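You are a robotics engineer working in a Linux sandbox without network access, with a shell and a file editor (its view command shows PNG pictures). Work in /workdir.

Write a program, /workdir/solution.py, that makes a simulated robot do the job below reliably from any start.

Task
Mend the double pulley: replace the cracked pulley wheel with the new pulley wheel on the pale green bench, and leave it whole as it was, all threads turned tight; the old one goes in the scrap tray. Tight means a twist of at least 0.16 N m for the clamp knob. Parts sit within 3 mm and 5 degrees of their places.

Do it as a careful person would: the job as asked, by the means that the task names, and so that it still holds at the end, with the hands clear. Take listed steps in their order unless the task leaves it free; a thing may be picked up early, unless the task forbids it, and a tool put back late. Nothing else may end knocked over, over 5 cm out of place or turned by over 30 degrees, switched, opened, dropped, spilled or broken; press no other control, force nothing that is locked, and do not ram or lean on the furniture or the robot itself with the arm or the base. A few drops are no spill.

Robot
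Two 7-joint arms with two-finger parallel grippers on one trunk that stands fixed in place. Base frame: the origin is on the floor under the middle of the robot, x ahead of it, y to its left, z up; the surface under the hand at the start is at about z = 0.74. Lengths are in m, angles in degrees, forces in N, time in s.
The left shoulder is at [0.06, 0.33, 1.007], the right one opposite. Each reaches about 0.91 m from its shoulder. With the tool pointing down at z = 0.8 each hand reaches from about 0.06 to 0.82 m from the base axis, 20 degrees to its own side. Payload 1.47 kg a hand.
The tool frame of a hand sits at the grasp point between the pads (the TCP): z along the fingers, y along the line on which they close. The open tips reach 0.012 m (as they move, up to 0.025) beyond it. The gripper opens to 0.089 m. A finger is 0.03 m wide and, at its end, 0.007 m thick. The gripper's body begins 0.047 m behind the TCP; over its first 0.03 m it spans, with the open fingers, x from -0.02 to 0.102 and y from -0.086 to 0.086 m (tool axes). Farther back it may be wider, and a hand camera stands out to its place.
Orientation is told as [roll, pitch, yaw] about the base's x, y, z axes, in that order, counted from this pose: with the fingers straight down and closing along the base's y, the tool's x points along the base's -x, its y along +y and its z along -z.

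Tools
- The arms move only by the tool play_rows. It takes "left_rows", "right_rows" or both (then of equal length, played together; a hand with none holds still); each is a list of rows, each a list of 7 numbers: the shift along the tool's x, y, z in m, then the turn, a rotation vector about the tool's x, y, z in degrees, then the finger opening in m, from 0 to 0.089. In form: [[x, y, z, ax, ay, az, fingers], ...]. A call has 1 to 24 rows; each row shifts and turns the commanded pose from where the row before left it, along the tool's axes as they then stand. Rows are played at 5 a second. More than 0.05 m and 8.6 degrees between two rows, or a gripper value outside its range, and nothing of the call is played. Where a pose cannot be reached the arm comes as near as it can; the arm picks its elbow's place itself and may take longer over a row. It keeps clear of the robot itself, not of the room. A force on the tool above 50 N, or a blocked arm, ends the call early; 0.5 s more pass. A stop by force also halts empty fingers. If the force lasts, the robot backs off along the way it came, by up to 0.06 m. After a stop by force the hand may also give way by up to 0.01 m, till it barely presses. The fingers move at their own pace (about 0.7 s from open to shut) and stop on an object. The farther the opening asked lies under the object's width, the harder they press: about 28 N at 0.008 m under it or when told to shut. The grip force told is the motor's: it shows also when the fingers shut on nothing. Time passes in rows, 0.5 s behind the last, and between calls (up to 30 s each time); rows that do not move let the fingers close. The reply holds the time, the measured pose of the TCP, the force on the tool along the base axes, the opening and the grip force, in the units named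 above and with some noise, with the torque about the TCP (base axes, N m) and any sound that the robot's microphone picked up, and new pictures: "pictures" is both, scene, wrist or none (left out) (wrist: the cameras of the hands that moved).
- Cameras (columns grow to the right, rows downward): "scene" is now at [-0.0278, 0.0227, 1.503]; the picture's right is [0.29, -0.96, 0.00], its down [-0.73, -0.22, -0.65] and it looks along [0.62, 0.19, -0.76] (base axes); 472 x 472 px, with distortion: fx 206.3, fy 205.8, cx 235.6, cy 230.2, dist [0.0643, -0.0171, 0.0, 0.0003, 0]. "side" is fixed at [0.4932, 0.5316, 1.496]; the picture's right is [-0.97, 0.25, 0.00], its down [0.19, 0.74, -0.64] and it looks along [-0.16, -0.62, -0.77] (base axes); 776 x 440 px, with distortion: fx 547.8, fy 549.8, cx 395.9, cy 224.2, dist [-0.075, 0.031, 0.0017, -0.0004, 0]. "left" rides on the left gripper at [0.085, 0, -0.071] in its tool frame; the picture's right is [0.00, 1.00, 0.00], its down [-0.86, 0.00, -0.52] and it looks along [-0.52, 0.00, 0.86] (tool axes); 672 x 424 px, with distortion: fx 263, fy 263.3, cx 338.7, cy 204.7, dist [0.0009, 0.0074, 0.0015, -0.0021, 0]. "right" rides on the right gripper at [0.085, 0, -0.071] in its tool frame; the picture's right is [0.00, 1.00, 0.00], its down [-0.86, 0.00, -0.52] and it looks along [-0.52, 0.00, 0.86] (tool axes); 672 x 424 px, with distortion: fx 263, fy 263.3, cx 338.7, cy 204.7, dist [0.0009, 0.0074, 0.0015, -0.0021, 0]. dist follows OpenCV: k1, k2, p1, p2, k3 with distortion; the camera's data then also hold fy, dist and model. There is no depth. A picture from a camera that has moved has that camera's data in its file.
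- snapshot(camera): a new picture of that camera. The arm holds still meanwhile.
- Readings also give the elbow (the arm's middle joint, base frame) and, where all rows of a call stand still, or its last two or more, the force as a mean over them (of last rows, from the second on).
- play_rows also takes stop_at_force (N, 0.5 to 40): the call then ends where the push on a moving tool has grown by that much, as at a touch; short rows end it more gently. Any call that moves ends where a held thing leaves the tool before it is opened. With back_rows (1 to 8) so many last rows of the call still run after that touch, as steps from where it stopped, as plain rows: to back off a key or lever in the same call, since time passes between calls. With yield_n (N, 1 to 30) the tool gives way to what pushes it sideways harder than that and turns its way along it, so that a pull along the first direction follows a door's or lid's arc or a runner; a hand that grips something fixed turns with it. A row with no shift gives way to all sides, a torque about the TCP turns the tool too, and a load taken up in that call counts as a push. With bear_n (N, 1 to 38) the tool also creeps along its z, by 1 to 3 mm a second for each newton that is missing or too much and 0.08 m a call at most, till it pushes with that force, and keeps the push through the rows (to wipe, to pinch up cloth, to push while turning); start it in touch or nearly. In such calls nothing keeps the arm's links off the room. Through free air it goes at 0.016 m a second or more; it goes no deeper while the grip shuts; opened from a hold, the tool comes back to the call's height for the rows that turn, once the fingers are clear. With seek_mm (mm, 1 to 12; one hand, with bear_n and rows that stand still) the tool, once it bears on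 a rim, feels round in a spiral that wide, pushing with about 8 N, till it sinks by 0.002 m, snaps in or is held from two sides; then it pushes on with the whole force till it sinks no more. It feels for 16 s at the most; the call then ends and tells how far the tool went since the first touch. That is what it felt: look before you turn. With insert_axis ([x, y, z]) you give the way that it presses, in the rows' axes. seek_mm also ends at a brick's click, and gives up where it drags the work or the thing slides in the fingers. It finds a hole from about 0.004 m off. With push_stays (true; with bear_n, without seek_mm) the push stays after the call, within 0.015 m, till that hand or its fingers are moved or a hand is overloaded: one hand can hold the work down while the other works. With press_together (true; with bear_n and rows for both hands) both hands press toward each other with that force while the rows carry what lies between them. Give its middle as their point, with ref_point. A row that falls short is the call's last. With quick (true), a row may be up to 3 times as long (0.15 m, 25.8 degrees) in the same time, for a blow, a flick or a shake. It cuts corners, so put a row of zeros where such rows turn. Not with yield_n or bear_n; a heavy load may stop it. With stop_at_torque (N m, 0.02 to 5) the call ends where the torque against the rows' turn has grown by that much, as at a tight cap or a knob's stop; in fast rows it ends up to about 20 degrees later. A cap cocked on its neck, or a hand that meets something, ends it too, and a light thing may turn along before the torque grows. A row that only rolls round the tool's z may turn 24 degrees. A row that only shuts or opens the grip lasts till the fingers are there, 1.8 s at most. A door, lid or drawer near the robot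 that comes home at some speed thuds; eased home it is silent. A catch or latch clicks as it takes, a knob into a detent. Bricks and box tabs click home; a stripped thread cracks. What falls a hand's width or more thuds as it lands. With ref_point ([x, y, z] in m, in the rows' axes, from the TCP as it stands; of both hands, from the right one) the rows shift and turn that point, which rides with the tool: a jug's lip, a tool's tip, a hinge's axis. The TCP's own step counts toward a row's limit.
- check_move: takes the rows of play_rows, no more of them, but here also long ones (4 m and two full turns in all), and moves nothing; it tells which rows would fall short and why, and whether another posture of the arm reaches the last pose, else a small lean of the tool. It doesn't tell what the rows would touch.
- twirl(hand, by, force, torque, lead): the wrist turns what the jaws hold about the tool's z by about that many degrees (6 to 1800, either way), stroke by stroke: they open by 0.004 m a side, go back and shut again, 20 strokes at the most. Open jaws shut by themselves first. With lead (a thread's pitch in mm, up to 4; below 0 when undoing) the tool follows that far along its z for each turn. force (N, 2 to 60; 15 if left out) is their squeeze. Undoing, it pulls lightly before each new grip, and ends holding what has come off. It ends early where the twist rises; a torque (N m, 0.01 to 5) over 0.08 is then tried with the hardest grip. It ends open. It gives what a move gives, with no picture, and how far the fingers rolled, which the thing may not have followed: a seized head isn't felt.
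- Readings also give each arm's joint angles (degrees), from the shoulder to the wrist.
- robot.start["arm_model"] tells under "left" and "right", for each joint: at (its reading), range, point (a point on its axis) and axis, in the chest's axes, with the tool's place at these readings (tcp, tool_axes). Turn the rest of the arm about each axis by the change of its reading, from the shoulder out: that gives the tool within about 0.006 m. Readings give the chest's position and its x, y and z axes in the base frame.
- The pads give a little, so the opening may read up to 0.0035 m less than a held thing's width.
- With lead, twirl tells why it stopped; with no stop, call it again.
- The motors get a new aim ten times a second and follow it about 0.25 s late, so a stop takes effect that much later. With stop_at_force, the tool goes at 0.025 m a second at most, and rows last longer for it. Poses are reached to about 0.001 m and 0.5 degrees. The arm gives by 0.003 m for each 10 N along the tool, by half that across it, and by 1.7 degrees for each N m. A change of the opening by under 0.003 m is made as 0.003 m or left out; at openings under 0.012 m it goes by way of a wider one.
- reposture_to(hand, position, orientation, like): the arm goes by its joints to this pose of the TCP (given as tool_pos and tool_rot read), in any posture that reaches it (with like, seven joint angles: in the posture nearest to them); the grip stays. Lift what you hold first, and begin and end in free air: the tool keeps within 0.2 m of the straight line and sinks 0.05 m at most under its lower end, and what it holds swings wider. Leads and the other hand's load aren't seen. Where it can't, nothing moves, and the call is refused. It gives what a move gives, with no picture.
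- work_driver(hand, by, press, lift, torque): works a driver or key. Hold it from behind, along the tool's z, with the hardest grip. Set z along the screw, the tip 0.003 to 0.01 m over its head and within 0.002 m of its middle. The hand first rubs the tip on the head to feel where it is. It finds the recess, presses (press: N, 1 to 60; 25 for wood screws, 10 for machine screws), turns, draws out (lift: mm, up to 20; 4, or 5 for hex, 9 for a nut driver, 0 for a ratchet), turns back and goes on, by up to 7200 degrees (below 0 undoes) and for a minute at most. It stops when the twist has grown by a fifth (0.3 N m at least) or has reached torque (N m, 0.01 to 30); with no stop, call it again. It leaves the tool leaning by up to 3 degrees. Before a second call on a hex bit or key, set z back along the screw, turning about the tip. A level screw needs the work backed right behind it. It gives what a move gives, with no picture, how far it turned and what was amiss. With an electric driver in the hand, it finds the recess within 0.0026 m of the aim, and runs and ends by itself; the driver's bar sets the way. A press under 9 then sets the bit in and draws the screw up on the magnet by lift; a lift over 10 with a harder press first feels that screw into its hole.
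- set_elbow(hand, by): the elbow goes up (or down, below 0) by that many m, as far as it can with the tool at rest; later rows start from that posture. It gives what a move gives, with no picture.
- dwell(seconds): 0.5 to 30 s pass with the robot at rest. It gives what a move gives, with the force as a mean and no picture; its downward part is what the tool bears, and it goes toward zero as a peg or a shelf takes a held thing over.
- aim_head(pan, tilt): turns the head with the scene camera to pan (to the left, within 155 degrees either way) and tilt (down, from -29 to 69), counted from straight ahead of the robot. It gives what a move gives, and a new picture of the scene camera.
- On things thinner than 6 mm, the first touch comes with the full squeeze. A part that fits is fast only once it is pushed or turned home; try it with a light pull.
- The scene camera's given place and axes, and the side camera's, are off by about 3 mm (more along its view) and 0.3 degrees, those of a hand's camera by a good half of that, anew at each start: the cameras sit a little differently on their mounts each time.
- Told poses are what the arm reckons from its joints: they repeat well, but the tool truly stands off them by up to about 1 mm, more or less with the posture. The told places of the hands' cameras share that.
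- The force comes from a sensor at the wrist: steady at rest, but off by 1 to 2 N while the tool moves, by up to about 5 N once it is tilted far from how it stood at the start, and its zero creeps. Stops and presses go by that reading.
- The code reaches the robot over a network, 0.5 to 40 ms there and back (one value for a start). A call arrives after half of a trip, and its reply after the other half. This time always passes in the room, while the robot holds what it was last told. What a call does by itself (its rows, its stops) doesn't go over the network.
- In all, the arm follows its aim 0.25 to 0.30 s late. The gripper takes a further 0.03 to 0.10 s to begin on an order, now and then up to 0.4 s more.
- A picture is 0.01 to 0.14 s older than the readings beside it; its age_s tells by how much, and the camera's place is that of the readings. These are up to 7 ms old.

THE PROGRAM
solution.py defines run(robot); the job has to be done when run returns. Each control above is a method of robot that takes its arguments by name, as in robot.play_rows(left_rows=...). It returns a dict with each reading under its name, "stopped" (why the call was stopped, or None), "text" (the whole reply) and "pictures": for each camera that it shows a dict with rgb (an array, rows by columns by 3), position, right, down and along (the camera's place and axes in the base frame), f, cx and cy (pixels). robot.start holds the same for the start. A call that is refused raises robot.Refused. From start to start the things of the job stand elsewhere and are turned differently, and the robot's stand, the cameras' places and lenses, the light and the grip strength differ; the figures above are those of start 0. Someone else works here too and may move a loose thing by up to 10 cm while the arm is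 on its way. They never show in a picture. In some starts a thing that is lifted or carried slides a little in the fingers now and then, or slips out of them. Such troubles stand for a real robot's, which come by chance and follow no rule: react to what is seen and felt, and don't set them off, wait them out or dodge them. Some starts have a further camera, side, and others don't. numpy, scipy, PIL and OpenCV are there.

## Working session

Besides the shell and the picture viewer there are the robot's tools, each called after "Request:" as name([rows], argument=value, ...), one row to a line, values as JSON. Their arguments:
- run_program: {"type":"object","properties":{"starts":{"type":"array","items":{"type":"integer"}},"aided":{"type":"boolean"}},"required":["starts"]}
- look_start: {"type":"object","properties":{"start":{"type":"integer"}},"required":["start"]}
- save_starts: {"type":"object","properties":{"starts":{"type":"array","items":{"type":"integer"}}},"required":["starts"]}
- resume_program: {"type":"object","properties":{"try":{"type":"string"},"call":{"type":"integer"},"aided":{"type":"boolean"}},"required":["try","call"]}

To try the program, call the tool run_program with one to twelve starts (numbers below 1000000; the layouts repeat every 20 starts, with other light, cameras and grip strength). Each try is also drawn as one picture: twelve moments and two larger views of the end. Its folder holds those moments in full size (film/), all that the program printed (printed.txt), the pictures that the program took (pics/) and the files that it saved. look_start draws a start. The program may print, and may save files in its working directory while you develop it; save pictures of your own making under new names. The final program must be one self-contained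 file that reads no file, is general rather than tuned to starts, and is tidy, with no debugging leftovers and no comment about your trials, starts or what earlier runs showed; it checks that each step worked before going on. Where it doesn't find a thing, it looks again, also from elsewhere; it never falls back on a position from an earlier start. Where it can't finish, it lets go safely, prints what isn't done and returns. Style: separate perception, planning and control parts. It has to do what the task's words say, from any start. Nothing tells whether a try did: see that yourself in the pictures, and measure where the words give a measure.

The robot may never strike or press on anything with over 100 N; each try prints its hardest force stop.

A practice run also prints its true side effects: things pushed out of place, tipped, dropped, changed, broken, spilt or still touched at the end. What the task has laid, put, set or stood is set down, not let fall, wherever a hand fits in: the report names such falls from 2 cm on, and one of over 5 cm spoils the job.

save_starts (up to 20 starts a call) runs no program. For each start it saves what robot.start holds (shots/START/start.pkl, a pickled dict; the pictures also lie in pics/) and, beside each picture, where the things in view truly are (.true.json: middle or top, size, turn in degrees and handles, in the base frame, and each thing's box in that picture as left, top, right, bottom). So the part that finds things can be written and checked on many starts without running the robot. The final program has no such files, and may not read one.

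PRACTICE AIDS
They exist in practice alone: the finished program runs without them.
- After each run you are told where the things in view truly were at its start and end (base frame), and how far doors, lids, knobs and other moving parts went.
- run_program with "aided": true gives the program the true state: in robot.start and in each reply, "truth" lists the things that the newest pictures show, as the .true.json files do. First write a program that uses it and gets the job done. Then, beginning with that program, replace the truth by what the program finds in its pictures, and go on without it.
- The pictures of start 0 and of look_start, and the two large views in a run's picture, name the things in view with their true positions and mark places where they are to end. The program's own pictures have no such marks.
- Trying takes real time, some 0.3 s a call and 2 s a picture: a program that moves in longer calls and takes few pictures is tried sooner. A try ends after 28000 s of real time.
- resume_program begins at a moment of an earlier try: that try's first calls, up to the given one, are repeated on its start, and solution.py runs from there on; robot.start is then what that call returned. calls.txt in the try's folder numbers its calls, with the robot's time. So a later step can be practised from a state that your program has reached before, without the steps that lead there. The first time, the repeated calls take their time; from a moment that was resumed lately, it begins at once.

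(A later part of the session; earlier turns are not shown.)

```bash
cd /workdir && python - <<'E'
import glob,numpy as np,cv2
fs=sorted(glob.glob('runs/040_start106/pics/*_left.png'),key=lambda f:int(f.split('/')[-1].split('_')[0]))
fs=[fs[i] for i in (-13,-12,-11,-9,-8,-1)]; print(fs)
ims=[cv2.resize(cv2.imread(f),None,fx=.75,fy=.75,interpolation=cv2.INTER_AREA) for f in fs]
cv2.imwrite('dev/a.png',np.vstack([np.hstack(ims[:3]),np.hstack(ims[3:])]))
E
```

```text
['runs/040_start106/pics/423_left.png', 'runs/040_start106/pics/433_left.png', 'runs/040_start106/pics/434_left.png', 'runs/040_start106/pics/449_left.png', 'runs/040_start106/pics/481_left.png', 'runs/040_start106/pics/596_left.png']
```

View /workdir/dev/a.png

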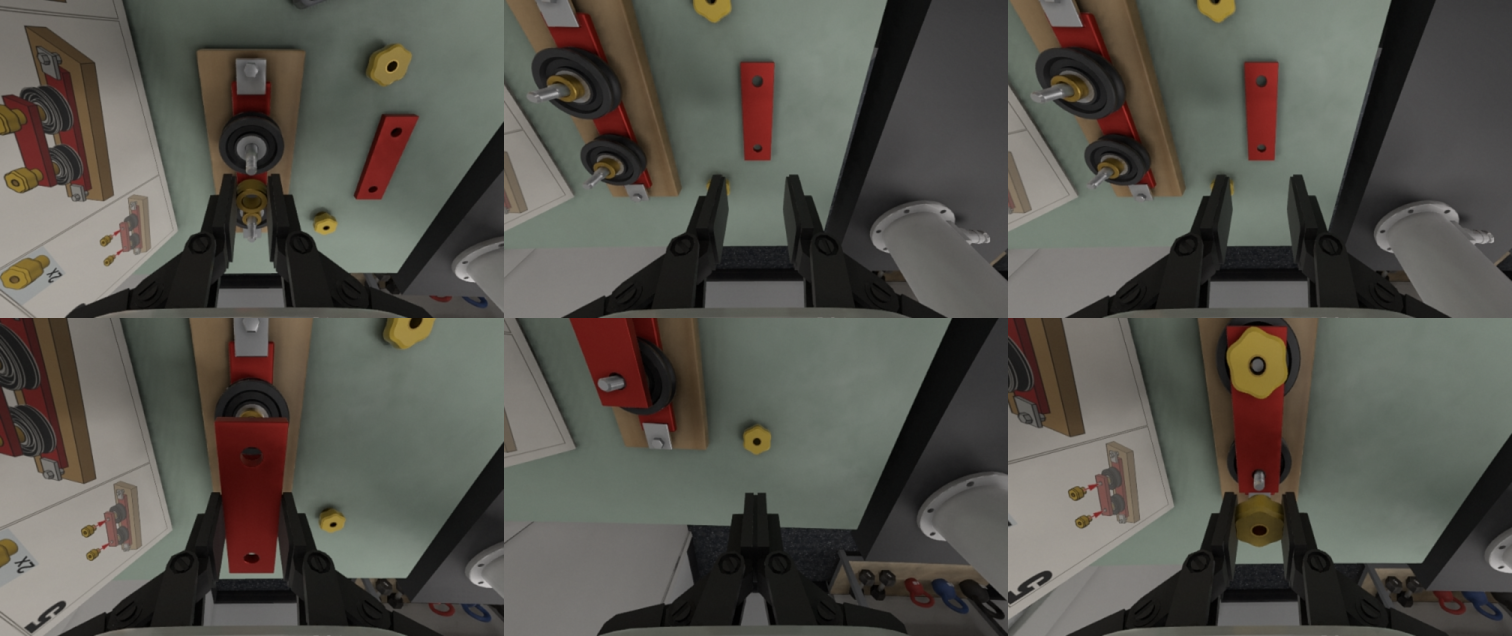

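Request:
run_program(starts=[110,111,112,113,114,115,116,117,118,119])

```text
start 110: the program ran to its end; ended at 858 s after 541 calls; force stops 0; side effects: none; picture: runs/041_start110/film.png
truly, at the start (base frame, m): cover plate middle [0.52, 0.13, 0.802], turned -90.0 degrees; pulley wheel middle [0.52, 0.17, 0.779], turned -90.0 degrees; pulley wheel middle [0.545, 0.306, 0.749], turned -99.0 degrees; clamp knob middle [0.52, 0.17, 0.817], turned -90.0 degrees; clamp knob middle [0.52, 0.09, 0.817], turned -90.0 degrees; cracked pulley wheel middle [0.52, 0.09, 0.779], turned -90.0 degrees; scrap tray top [0.455, -0.047, 0.744], turned -120.0 degrees; ribbed roller middle [0.402, -0.225, 0.768], turned -90.0 degrees; scrap tray middle [0.455, -0.047, 0.755], turned -120.0 degrees; ribbed roller middle [0.48, -0.225, 0.768], turned -90.0 degrees; knobbly roller middle [0.402, -0.295, 0.768], turned -90.0 degrees; smooth roller middle [0.558, -0.225, 0.768], turned -90.0 degrees; knobbly roller middle [0.48, -0.295, 0.768], turned -90.0 degrees; leaflet middle [0.732, 0.133, 0.873], turned -91.0 degrees; ribbed roller middle [0.558, -0.295, 0.768], turned -90.0 degrees; ribbed roller middle [0.402, -0.365, 0.768], turned -90.0 degrees
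truly, at the end (base frame, m): cover plate middle [0.52, 0.13, 0.802], turned -90.0 degrees; pulley wheel middle [0.52, 0.17, 0.779], turned -90.0 degrees; pulley wheel middle [0.52, 0.09, 0.779], turned -106.0 degrees; clamp knob middle [0.52, 0.17, 0.817], turned 101.0 degrees; clamp knob middle [0.52, 0.09, 0.817], turned 100.0 degrees; cracked pulley wheel middle [0.456, -0.043, 0.753], turned -121.0 degrees; scrap tray top [0.455, -0.047, 0.744], turned -120.0 degrees; ribbed roller middle [0.402, -0.365, 0.768], turned -90.0 degrees; knobbly roller middle [0.402, -0.295, 0.768], turned -90.0 degrees; knobbly roller middle [0.48, -0.365, 0.768], turned -90.0 degrees; keeper rail middle [0.32, -0.53, 0.747], turned -92.0 degrees; keeper rail middle [0.372, -0.53, 0.747], turned -88.0 degrees; knobbly roller middle [0.48, -0.295, 0.768], turned -90.0 degrees; ribbed roller middle [0.402, -0.225, 0.768], turned -90.0 degrees; roller frame middle [0.515, -0.53, 0.766], turned -90.0 degrees; knobbly roller middle [0.558, -0.365, 0.768], turned -90.0 degrees
The new pulley wheel slipped out of the fingers.
A clamp knob bears 0.23 N m, 0.2 mm from its seat.
A clamp knob bears 0.22 N m, 0.2 mm from its seat.
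The pulley is mended.

start 111: the program ran to its end; ended at 826 s after 519 calls; force stops 0; side effects: none; picture: runs/041_start111/film.png
truly, at the start (base frame, m): cover plate middle [0.52, -0.02, 0.802], turned -90.0 degrees; pulley wheel middle [0.52, 0.02, 0.779], turned -90.0 degrees; pulley wheel middle [0.359, -0.071, 0.749], turned -177.0 degrees; clamp knob middle [0.52, 0.02, 0.817], turned -90.0 degrees; clamp knob middle [0.52, -0.06, 0.817], turned -90.0 degrees; cracked pulley wheel middle [0.52, -0.06, 0.779], turned -90.0 degrees; scrap tray top [0.426, -0.248, 0.744], turned -87.0 degrees; ribbed roller middle [0.402, -0.375, 0.768], turned -90.0 degrees; scrap tray middle [0.426, -0.248, 0.755], turned -87.0 degrees; ribbed roller middle [0.48, -0.375, 0.768], turned -90.0 degrees; knobbly roller middle [0.402, -0.445, 0.768], turned -90.0 degrees; smooth roller middle [0.558, -0.375, 0.768], turned -90.0 degrees; knobbly roller middle [0.48, -0.445, 0.768], turned -90.0 degrees; ribbed roller middle [0.558, -0.445, 0.768], turned -90.0 degrees; ribbed roller middle [0.402, -0.515, 0.768], turned -90.0 degrees; knobbly roller middle [0.48, -0.515, 0.768], turned -90.0 degrees
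truly, at the end (base frame, m): cover plate middle [0.521, -0.02, 0.802], turned -90.0 degrees; pulley wheel middle [0.52, 0.02, 0.779], turned -90.0 degrees; pulley wheel middle [0.52, -0.06, 0.779], turned -177.0 degrees; clamp knob middle [0.52, 0.02, 0.817], turned 99.0 degrees; clamp knob middle [0.52, -0.06, 0.817], turned 40.0 degrees; cracked pulley wheel middle [0.427, -0.246, 0.753], turned -87.0 degrees; scrap tray top [0.426, -0.248, 0.744], turned -87.0 degrees; knobbly roller middle [0.402, -0.445, 0.768], turned -90.0 degrees; ribbed roller middle [0.402, -0.375, 0.768], turned -90.0 degrees; ribbed roller middle [0.402, -0.515, 0.768], turned -90.0 degrees; knobbly roller middle [0.48, -0.445, 0.768], turned -90.0 degrees; ribbed roller middle [0.48, -0.375, 0.768], turned -90.0 degrees; knobbly roller middle [0.48, -0.515, 0.768], turned -90.0 degrees; scrap tray middle [0.426, -0.248, 0.755], turned -87.0 degrees; ribbed roller middle [0.558, -0.445, 0.768], turned -90.0 degrees; smooth roller middle [0.558, -0.375, 0.768], turned -90.0 degrees
truly, parts that move: light switch rocker turns from -7 (shut) to 7 (open) degrees: 7 at the start, 7 to 7 on the way, 7 at the end
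A clamp knob bears 0.26 N m, 0.1 mm from its seat.
A clamp knob bears 0.22 N m, 0.1 mm from its seat.
The pulley is mended.

start 112: the program ran to its end; ended at 820 s after 502 calls; force stops 0; side effects: none; picture: runs/041_start112/film.png
truly, at the start (base frame, m): cover plate middle [0.52, 0.18, 0.802], turned -90.0 degrees; pulley wheel middle [0.52, 0.22, 0.779], turned -90.0 degrees; pulley wheel middle [0.39, 0.312, 0.749], turned -70.0 degrees; clamp knob middle [0.52, 0.22, 0.817], turned -90.0 degrees; clamp knob middle [0.52, 0.14, 0.817], turned -90.0 degrees; cracked pulley wheel middle [0.52, 0.14, 0.779], turned -90.0 degrees; scrap tray top [0.399, 0.016, 0.744], turned -104.0 degrees; scrap tray middle [0.399, 0.016, 0.755], turned -104.0 degrees; ribbed roller middle [0.402, -0.175, 0.768], turned -90.0 degrees; ribbed roller middle [0.48, -0.175, 0.768], turned -90.0 degrees; knobbly roller middle [0.402, -0.245, 0.768], turned -90.0 degrees; smooth roller middle [0.558, -0.175, 0.768], turned -90.0 degrees; knobbly roller middle [0.48, -0.245, 0.768], turned -90.0 degrees; leaflet middle [0.7, 0.09, 0.873], turned -88.0 degrees; ribbed roller middle [0.558, -0.245, 0.768], turned -90.0 degrees; ribbed roller middle [0.402, -0.315, 0.768], turned -90.0 degrees
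truly, at the end (base frame, m): cover plate middle [0.52, 0.18, 0.802], turned -90.0 degrees; pulley wheel middle [0.52, 0.22, 0.779], turned -90.0 degrees; pulley wheel middle [0.52, 0.141, 0.779], turned -71.0 degrees; clamp knob middle [0.52, 0.22, 0.817], turned 100.0 degrees; clamp knob middle [0.52, 0.14, 0.817], turned 159.0 degrees; cracked pulley wheel middle [0.399, 0.017, 0.753], turned -105.0 degrees; scrap tray top [0.399, 0.016, 0.744], turned -104.0 degrees; ribbed roller middle [0.402, -0.315, 0.768], turned -90.0 degrees; keeper rail middle [0.32, -0.48, 0.747], turned -92.0 degrees; keeper rail middle [0.372, -0.48, 0.747], turned -88.0 degrees; knobbly roller middle [0.48, -0.315, 0.768], turned -90.0 degrees; knobbly roller middle [0.402, -0.245, 0.768], turned -90.0 degrees; roller frame middle [0.515, -0.48, 0.766], turned -90.0 degrees; knobbly roller middle [0.48, -0.245, 0.768], turned -90.0 degrees; knobbly roller middle [0.558, -0.315, 0.768], turned -90.0 degrees; ribbed roller middle [0.402, -0.175, 0.768], turned -90.0 degrees
truly, parts that move: light switch rocker turns from -7 (shut) to 7 (open) degrees: 7 at the start, 7 to 7 on the way, 7 at the end
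A clamp knob bears 0.22 N m, 0.1 mm from its seat.
A clamp knob bears 0.25 N m, 0.0 mm from its seat.
The pulley is mended.

start 113: the program ran to its end; ended at 842 s after 523 calls; force stops 0; side effects: none; picture: runs/041_start113/film.png
truly, at the start (base frame, m): cover plate middle [0.52, 0.03, 0.802], turned -90.0 degrees; pulley wheel middle [0.52, 0.07, 0.779], turned -90.0 degrees; pulley wheel middle [0.449, 0.224, 0.749], turned 82.0 degrees; clamp knob middle [0.52, 0.07, 0.817], turned -90.0 degrees; clamp knob middle [0.52, -0.01, 0.817], turned -90.0 degrees; cracked pulley wheel middle [0.52, -0.01, 0.779], turned -90.0 degrees; scrap tray top [0.391, -0.097, 0.744], turned -77.0 degrees; scrap tray middle [0.391, -0.097, 0.755], turned -77.0 degrees; ribbed roller middle [0.402, -0.325, 0.768], turned -90.0 degrees; ribbed roller middle [0.48, -0.325, 0.768], turned -90.0 degrees; knobbly roller middle [0.402, -0.395, 0.768], turned -90.0 degrees; smooth roller middle [0.558, -0.325, 0.768], turned -90.0 degrees; knobbly roller middle [0.48, -0.395, 0.768], turned -90.0 degrees; leaflet middle [0.725, -0.03, 0.873], turned -86.0 degrees; light switch rocker middle [0.833, 0.05, 1.143], turned to 7.0 degrees (shut -7.0, open 7.0); ribbed roller middle [0.558, -0.395, 0.768], turned -90.0 degrees
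truly, at the end (base frame, m): cover plate middle [0.519, 0.03, 0.802], turned -90.0 degrees; pulley wheel middle [0.52, 0.07, 0.779], turned -90.0 degrees; pulley wheel middle [0.52, -0.01, 0.779], turned 82.0 degrees; clamp knob middle [0.52, 0.07, 0.817], turned 160.0 degrees; clamp knob middle [0.52, -0.01, 0.817], turned 99.0 degrees; cracked pulley wheel middle [0.39, -0.096, 0.753], turned -78.0 degrees; scrap tray top [0.391, -0.097, 0.744], turned -77.0 degrees; knobbly roller middle [0.402, -0.395, 0.768], turned -90.0 degrees; ribbed roller middle [0.402, -0.465, 0.768], turned -90.0 degrees; ribbed roller middle [0.402, -0.325, 0.768], turned -90.0 degrees; knobbly roller middle [0.48, -0.395, 0.768], turned -90.0 degrees; knobbly roller middle [0.48, -0.465, 0.768], turned -90.0 degrees; ribbed roller middle [0.48, -0.325, 0.768], turned -90.0 degrees; ribbed roller middle [0.558, -0.395, 0.768], turned -90.0 degrees; knobbly roller middle [0.558, -0.465, 0.768], turned -90.0 degrees; keeper rail middle [0.32, -0.63, 0.747], turned -92.0 degrees
truly, parts that move: light switch rocker turns from -7 (shut) to 7 (open) degrees: 7 at the start, 7 to 7 on the way, 7 at the end
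A clamp knob bears 0.24 N m, 0.2 mm from its seat.
A clamp knob bears 0.23 N m, 0.0 mm from its seat.
The pulley is mended.

start 114: the program ran to its end; ended at 821 s after 497 calls; force stops 0; side effects: none; picture: runs/041_start114/film.png
truly, at the start (base frame, m): cover plate middle [0.47, 0.08, 0.802], turned -90.0 degrees; pulley wheel middle [0.47, 0.12, 0.779], turned -90.0 degrees; pulley wheel middle [0.361, 0.267, 0.749], turned 62.0 degrees; clamp knob middle [0.47, 0.12, 0.817], turned -90.0 degrees; clamp knob middle [0.47, 0.04, 0.817], turned -90.0 degrees; cracked pulley wheel middle [0.47, 0.04, 0.779], turned -90.0 degrees; scrap tray top [0.338, -0.115, 0.744], turned -81.0 degrees; ribbed roller middle [0.43, -0.275, 0.768], turned -90.0 degrees; smooth roller middle [0.508, -0.275, 0.768], turned -90.0 degrees; ribbed roller middle [0.352, -0.275, 0.768], turned -90.0 degrees; scrap tray middle [0.338, -0.115, 0.755], turned -81.0 degrees; knobbly roller middle [0.43, -0.345, 0.768], turned -90.0 degrees; ribbed roller middle [0.508, -0.345, 0.768], turned -90.0 degrees; knobbly roller middle [0.352, -0.345, 0.768], turned -90.0 degrees; leaflet middle [0.658, 0.033, 0.873], turned -93.0 degrees; knobbly roller middle [0.43, -0.415, 0.768], turned -90.0 degrees
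truly, at the end (base frame, m): cover plate middle [0.47, 0.081, 0.802], turned -90.0 degrees; pulley wheel middle [0.47, 0.12, 0.779], turned -90.0 degrees; pulley wheel middle [0.47, 0.04, 0.779], turned 62.0 degrees; clamp knob middle [0.47, 0.12, 0.817], turned 100.0 degrees; clamp knob middle [0.47, 0.04, 0.817], turned 101.0 degrees; cracked pulley wheel middle [0.338, -0.115, 0.753], turned -82.0 degrees; scrap tray top [0.338, -0.115, 0.744], turned -81.0 degrees; ribbed roller middle [0.352, -0.415, 0.768], turned -90.0 degrees; knobbly roller middle [0.352, -0.345, 0.768], turned -90.0 degrees; knobbly roller middle [0.43, -0.415, 0.768], turned -90.0 degrees; knobbly roller middle [0.43, -0.345, 0.768], turned -90.0 degrees; ribbed roller middle [0.352, -0.275, 0.768], turned -90.0 degrees; ribbed roller middle [0.43, -0.275, 0.768], turned -90.0 degrees; knobbly roller middle [0.508, -0.415, 0.768], turned -90.0 degrees; ribbed roller middle [0.508, -0.345, 0.768], turned -90.0 degrees; keeper rail middle [0.322, -0.58, 0.747], turned -88.0 degrees
A clamp knob bears 0.22 N m, 0.1 mm from its seat.
A clamp knob bears 0.23 N m, 0.2 mm from its seat.
The pulley is mended.

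start 115: the program ran to its end; ended at 393 s after 230 calls; force stops 0; side effects: pulley spacer on the floor; picture: runs/041_start115/film.png
truly, at the start (base frame, m): cover plate middle [0.52, 0.13, 0.802], turned -90.0 degrees; pulley wheel middle [0.52, 0.17, 0.779], turned -90.0 degrees; pulley wheel middle [0.342, 0.281, 0.749], turned 86.0 degrees; clamp knob middle [0.52, 0.17, 0.817], turned -90.0 degrees; clamp knob middle [0.52, 0.09, 0.817], turned -90.0 degrees; cracked pulley wheel middle [0.52, 0.09, 0.779], turned -90.0 degrees; scrap tray top [0.393, -0.024, 0.744], turned -87.0 degrees; scrap tray middle [0.393, -0.024, 0.755], turned -87.0 degrees; ribbed roller middle [0.402, -0.225, 0.768], turned -90.0 degrees; ribbed roller middle [0.48, -0.225, 0.768], turned -90.0 degrees; smooth roller middle [0.558, -0.225, 0.768], turned -90.0 degrees; knobbly roller middle [0.402, -0.295, 0.768], turned -90.0 degrees; leaflet middle [0.709, 0.146, 0.873], turned -85.0 degrees; knobbly roller middle [0.48, -0.295, 0.768], turned -90.0 degrees; light switch rocker middle [0.833, 0.15, 1.143], turned to 7.0 degrees (shut -7.0, open 7.0); ribbed roller middle [0.558, -0.295, 0.768], turned -90.0 degrees
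truly, at the end (base frame, m): cover plate middle [0.37, 0.129, 0.744], turned -90.0 degrees; pulley wheel middle [0.52, 0.17, 0.779], turned -90.0 degrees; brass spacer middle [0.52, 0.17, 0.793], turned -90.0 degrees; pulley wheel middle [0.342, 0.281, 0.749], turned 86.0 degrees; clamp knob middle [0.521, -0.042, 0.75], turned 90.0 degrees; clamp knob middle [0.418, 0.23, 0.75], turned 90.0 degrees; cracked pulley wheel middle [0.52, 0.09, 0.779], turned -90.0 degrees; scrap tray top [0.393, -0.024, 0.744], turned -87.0 degrees; ribbed roller middle [0.402, -0.365, 0.768], turned -90.0 degrees; knobbly roller middle [0.402, -0.295, 0.768], turned -90.0 degrees; keeper rail middle [0.32, -0.53, 0.747], turned -92.0 degrees; knobbly roller middle [0.48, -0.365, 0.768], turned -90.0 degrees; keeper rail middle [0.372, -0.53, 0.747], turned -88.0 degrees; knobbly roller middle [0.48, -0.295, 0.768], turned -90.0 degrees; ribbed roller middle [0.402, -0.225, 0.768], turned -90.0 degrees; roller frame middle [0.515, -0.53, 0.766], turned -90.0 degrees
truly, parts that move: light switch rocker turns from -7 (shut) to 7 (open) degrees: 7 at the start, 7 to 7 on the way, 7 at the end
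The brass spacer slipped out of the fingers.
Stopped: the brass spacer is not to be seen. Not done: take off the knobs, the plate and the spacer; lay the cracked wheel in the tray; fit the new wheel; put back the spacer and the plate; screw both knobs tight.

start 116: the program ran to its end; ended at 858 s after 529 calls; force stops 0; side effects: none; picture: runs/041_start116/film.png
truly, at the start (base frame, m): cover plate middle [0.57, 0.03, 0.802], turned -90.0 degrees; pulley wheel middle [0.57, 0.07, 0.779], turned -90.0 degrees; pulley wheel middle [0.491, 0.203, 0.749], turned 174.0 degrees; clamp knob middle [0.57, 0.07, 0.817], turned -90.0 degrees; clamp knob middle [0.57, -0.01, 0.817], turned -90.0 degrees; cracked pulley wheel middle [0.57, -0.01, 0.779], turned -90.0 degrees; scrap tray top [0.52, -0.197, 0.744], turned -76.0 degrees; ribbed roller middle [0.452, -0.325, 0.768], turned -90.0 degrees; ribbed roller middle [0.53, -0.325, 0.768], turned -90.0 degrees; scrap tray middle [0.52, -0.197, 0.755], turned -76.0 degrees; knobbly roller middle [0.452, -0.395, 0.768], turned -90.0 degrees; knobbly roller middle [0.53, -0.395, 0.768], turned -90.0 degrees; smooth roller middle [0.608, -0.325, 0.768], turned -90.0 degrees; ribbed roller middle [0.452, -0.465, 0.768], turned -90.0 degrees; ribbed roller middle [0.608, -0.395, 0.768], turned -90.0 degrees; knobbly roller middle [0.53, -0.465, 0.768], turned -90.0 degrees
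truly, at the end (base frame, m): cover plate middle [0.57, 0.03, 0.802], turned -90.0 degrees; pulley wheel middle [0.57, 0.07, 0.779], turned -90.0 degrees; pulley wheel middle [0.57, -0.009, 0.779], turned 174.0 degrees; clamp knob middle [0.57, 0.07, 0.817], turned 39.0 degrees; clamp knob middle [0.57, -0.01, 0.817], turned 99.0 degrees; cracked pulley wheel middle [0.52, -0.194, 0.753], turned -65.0 degrees; scrap tray top [0.52, -0.197, 0.744], turned -76.0 degrees; knobbly roller middle [0.452, -0.395, 0.768], turned -90.0 degrees; ribbed roller middle [0.452, -0.465, 0.768], turned -90.0 degrees; ribbed roller middle [0.452, -0.325, 0.768], turned -90.0 degrees; knobbly roller middle [0.53, -0.395, 0.768], turned -90.0 degrees; knobbly roller middle [0.53, -0.465, 0.768], turned -90.0 degrees; ribbed roller middle [0.53, -0.325, 0.768], turned -90.0 degrees; keeper rail middle [0.37, -0.63, 0.747], turned -92.0 degrees; keeper rail middle [0.422, -0.63, 0.747], turned -88.0 degrees; ribbed roller middle [0.608, -0.395, 0.768], turned -90.0 degrees
A clamp knob bears 0.24 N m, 0.1 mm from its seat.
A clamp knob bears 0.25 N m, 0.3 mm from its seat.
The pulley is mended.

start 117: the program ran to its end; ended at 821 s after 520 calls; force stops 0; side effects: none; picture: runs/041_start117/film.png
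truly, at the start (base frame, m): cover plate middle [0.47, 0.08, 0.802], turned -90.0 degrees; pulley wheel middle [0.47, 0.12, 0.779], turned -90.0 degrees; pulley wheel middle [0.481, 0.262, 0.749], turned 55.0 degrees; clamp knob middle [0.47, 0.12, 0.817], turned -90.0 degrees; clamp knob middle [0.47, 0.04, 0.817], turned -90.0 degrees; cracked pulley wheel middle [0.47, 0.04, 0.779], turned -90.0 degrees; scrap tray top [0.346, 0.193, 0.744], turned 22.0 degrees; leaflet middle [0.673, -0.011, 0.873], turned -84.0 degrees; scrap tray middle [0.346, 0.193, 0.755], turned 22.0 degrees; ribbed roller middle [0.43, -0.275, 0.768], turned -90.0 degrees; smooth roller middle [0.508, -0.275, 0.768], turned -90.0 degrees; ribbed roller middle [0.352, -0.275, 0.768], turned -90.0 degrees; knobbly roller middle [0.43, -0.345, 0.768], turned -90.0 degrees; ribbed roller middle [0.508, -0.345, 0.768], turned -90.0 degrees; knobbly roller middle [0.352, -0.345, 0.768], turned -90.0 degrees; light switch rocker middle [0.783, 0.1, 1.143], turned to 7.0 degrees (shut -7.0, open 7.0)
truly, at the end (base frame, m): cover plate middle [0.47, 0.08, 0.802], turned -90.0 degrees; pulley wheel middle [0.47, 0.12, 0.779], turned -90.0 degrees; pulley wheel middle [0.47, 0.04, 0.779], turned 55.0 degrees; clamp knob middle [0.47, 0.12, 0.817], turned 39.0 degrees; clamp knob middle [0.47, 0.04, 0.817], turned 100.0 degrees; cracked pulley wheel middle [0.347, 0.192, 0.753], turned -159.0 degrees; scrap tray top [0.346, 0.193, 0.744], turned 22.0 degrees; ribbed roller middle [0.352, -0.415, 0.768], turned -90.0 degrees; knobbly roller middle [0.352, -0.345, 0.768], turned -90.0 degrees; knobbly roller middle [0.43, -0.415, 0.768], turned -90.0 degrees; knobbly roller middle [0.43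, -0.345, 0.768], turned -90.0 degrees; ribbed roller middle [0.352, -0.275, 0.768], turned -90.0 degrees; ribbed roller middle [0.43, -0.275, 0.768], turned -90.0 degrees; knobbly roller middle [0.508, -0.415, 0.768], turned -90.0 degrees; keeper rail middle [0.322, -0.58, 0.747], turned -88.0 degrees; ribbed roller middle [0.508, -0.345, 0.768], turned -90.0 degrees
truly, parts that move: light switch rocker turns from -7 (shut) to 7 (open) degrees: 7 at the start, 7 to 7 on the way, 7 at the end
A clamp knob bears 0.23 N m, 0.3 mm from its seat.
A clamp knob bears 0.23 N m, 0.3 mm from its seat.
The pulley is mended.

start 118: the program ran to its end; ended at 846 s after 525 calls; force stops 0; side effects: none; picture: runs/041_start118/film.png
truly, at the start (base frame, m): cover plate middle [0.47, 0.08, 0.802], turned -90.0 degrees; pulley wheel middle [0.47, 0.12, 0.779], turned -90.0 degrees; pulley wheel middle [0.475, 0.262, 0.749], turned 130.0 degrees; clamp knob middle [0.47, 0.12, 0.817], turned -90.0 degrees; clamp knob middle [0.47, 0.04, 0.817], turned -90.0 degrees; cracked pulley wheel middle [0.47, 0.04, 0.779], turned -90.0 degrees; scrap tray top [0.349, -0.113, 0.744], turned -81.0 degrees; ribbed roller middle [0.43, -0.275, 0.768], turned -90.0 degrees; smooth roller middle [0.508, -0.275, 0.768], turned -90.0 degrees; scrap tray middle [0.349, -0.113, 0.755], turned -81.0 degrees; ribbed roller middle [0.352, -0.275, 0.768], turned -90.0 degrees; knobbly roller middle [0.43, -0.345, 0.768], turned -90.0 degrees; ribbed roller middle [0.508, -0.345, 0.768], turned -90.0 degrees; knobbly roller middle [0.352, -0.345, 0.768], turned -90.0 degrees; knobbly roller middle [0.43, -0.415, 0.768], turned -90.0 degrees; knobbly roller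 middle [0.508, -0.415, 0.768], turned -90.0 degrees
truly, at the end (base frame, m): cover plate middle [0.471, 0.08, 0.802], turned -90.0 degrees; pulley wheel middle [0.47, 0.12, 0.779], turned -90.0 degrees; pulley wheel middle [0.47, 0.04, 0.779], turned 133.0 degrees; clamp knob middle [0.47, 0.12, 0.817], turned 100.0 degrees; clamp knob middle [0.47, 0.04, 0.817], turned 100.0 degrees; cracked pulley wheel middle [0.348, -0.114, 0.753], turned -72.0 degrees; scrap tray top [0.349, -0.114, 0.744], turned -81.0 degrees; ribbed roller middle [0.352, -0.415, 0.768], turned -90.0 degrees; knobbly roller middle [0.352, -0.345, 0.768], turned -90.0 degrees; knobbly roller middle [0.43, -0.415, 0.768], turned -90.0 degrees; knobbly roller middle [0.43, -0.345, 0.768], turned -90.0 degrees; ribbed roller middle [0.352, -0.275, 0.768], turned -90.0 degrees; ribbed roller middle [0.43, -0.275, 0.768], turned -90.0 degrees; knobbly roller middle [0.508, -0.415, 0.768], turned -90.0 degrees; keeper rail middle [0.322, -0.58, 0.747], turned -88.0 degrees; ribbed roller middle [0.508, -0.345, 0.768], turned -90.0 degrees
The cracked pulley wheel slipped out of the fingers.
A clamp knob bears 0.23 N m, 0.1 mm from its seat.
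A clamp knob bears 0.22 N m, 0.1 mm from its seat.
The pulley is mended.

start 119: the program ran to its end; ended at 813 s after 508 calls; force stops 0; side effects: none; picture: runs/041_start119/film.png
truly, at the start (base frame, m): cover plate middle [0.47, 0.13, 0.802], turned -90.0 degrees; pulley wheel middle [0.47, 0.17, 0.779], turned -90.0 degrees; pulley wheel middle [0.365, 0.176, 0.749], turned -121.0 degrees; clamp knob middle [0.47, 0.17, 0.817], turned -90.0 degrees; clamp knob middle [0.47, 0.09, 0.817], turned -90.0 degrees; cracked pulley wheel middle [0.47, 0.09, 0.779], turned -90.0 degrees; scrap tray top [0.317, -0.062, 0.744], turned -93.0 degrees; scrap tray middle [0.317, -0.062, 0.755], turned -93.0 degrees; ribbed roller middle [0.352, -0.225, 0.768], turned -90.0 degrees; ribbed roller middle [0.43, -0.225, 0.768], turned -90.0 degrees; smooth roller middle [0.508, -0.225, 0.768], turned -90.0 degrees; light switch rocker middle [0.783, 0.15, 1.143], turned to 7.0 degrees (shut -7.0, open 7.0); leaflet middle [0.664, 0.027, 0.873], turned -89.0 degrees; knobbly roller middle [0.352, -0.295, 0.768], turned -90.0 degrees; knobbly roller middle [0.43, -0.295, 0.768], turned -90.0 degrees; ribbed roller middle [0.508, -0.295, 0.768], turned -90.0 degrees
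truly, at the end (base frame, m): cover plate middle [0.471, 0.131, 0.802], turned -90.0 degrees; pulley wheel middle [0.47, 0.17, 0.779], turned -90.0 degrees; pulley wheel middle [0.47, 0.09, 0.779], turned -80.0 degrees; clamp knob middle [0.47, 0.17, 0.817], turned 97.0 degrees; clamp knob middle [0.47, 0.09, 0.817], turned 99.0 degrees; cracked pulley wheel middle [0.317, -0.062, 0.753], turned -93.0 degrees; scrap tray top [0.317, -0.062, 0.744], turned -93.0 degrees; ribbed roller middle [0.352, -0.365, 0.768], turned -90.0 degrees; knobbly roller middle [0.43, -0.365, 0.768], turned -90.0 degrees; knobbly roller middle [0.352, -0.295, 0.768], turned -90.0 degrees; knobbly roller middle [0.43, -0.295, 0.768], turned -90.0 degrees; keeper rail middle [0.322, -0.53, 0.747], turned -88.0 degrees; keeper rail middle [0.27, -0.53, 0.747], turned -92.0 degrees; knobbly roller middle [0.508, -0.365, 0.768], turned -90.0 degrees; roller frame middle [0.465, -0.53, 0.766], turned -90.0 degrees; ribbed roller middle [0.352, -0.225, 0.768], turned -90.0 degrees
truly, parts that move: light switch rocker turns from -7 (shut) to 7 (open) degrees: 7 at the start, 7 to 7 on the way, 7 at the end
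A clamp knob bears 0.24 N m, 0.0 mm from its seat.
A clamp knob bears 0.24 N m, 0.1 mm from its seat.
The pulley is mended.
```

```bash
cd /workdir && cmp solution.py runs/041_start119/solution.py && cmp solution.py dev/final_d.py && echo same; python - <<'E'
import glob,numpy as np,cv2
fs=sorted(glob.glob('runs/041_start115/pics/*_left.png'),key=lambda f:int(f.split('/')[-1].split('_')[0]))
print([f.split('/')[-1][:3] for f in fs])
ims=[cv2.resize(cv2.imread(f),None,fx=.6,fy=.6,interpolation=cv2.INTER_AREA) for f in fs[-12:-6]]
cv2.imwrite('dev/a.png',np.vstack([np.hstack(ims[:3]),np.hstack(ims[3:])]))
E
```

```text
same
['000', '005', '008', '011', '023', '026', '028', '031', '034', '036', '039', '041', '243', '245', '247', '249', '254', '256', '258', '260', '262', '265', '267', '269']
```

View /workdir/dev/a.png

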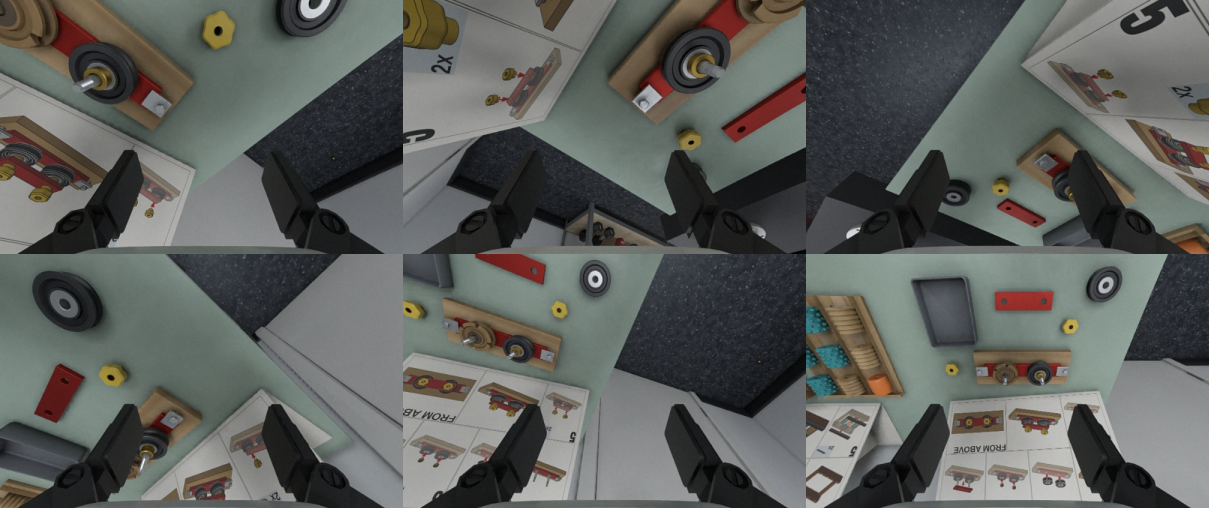

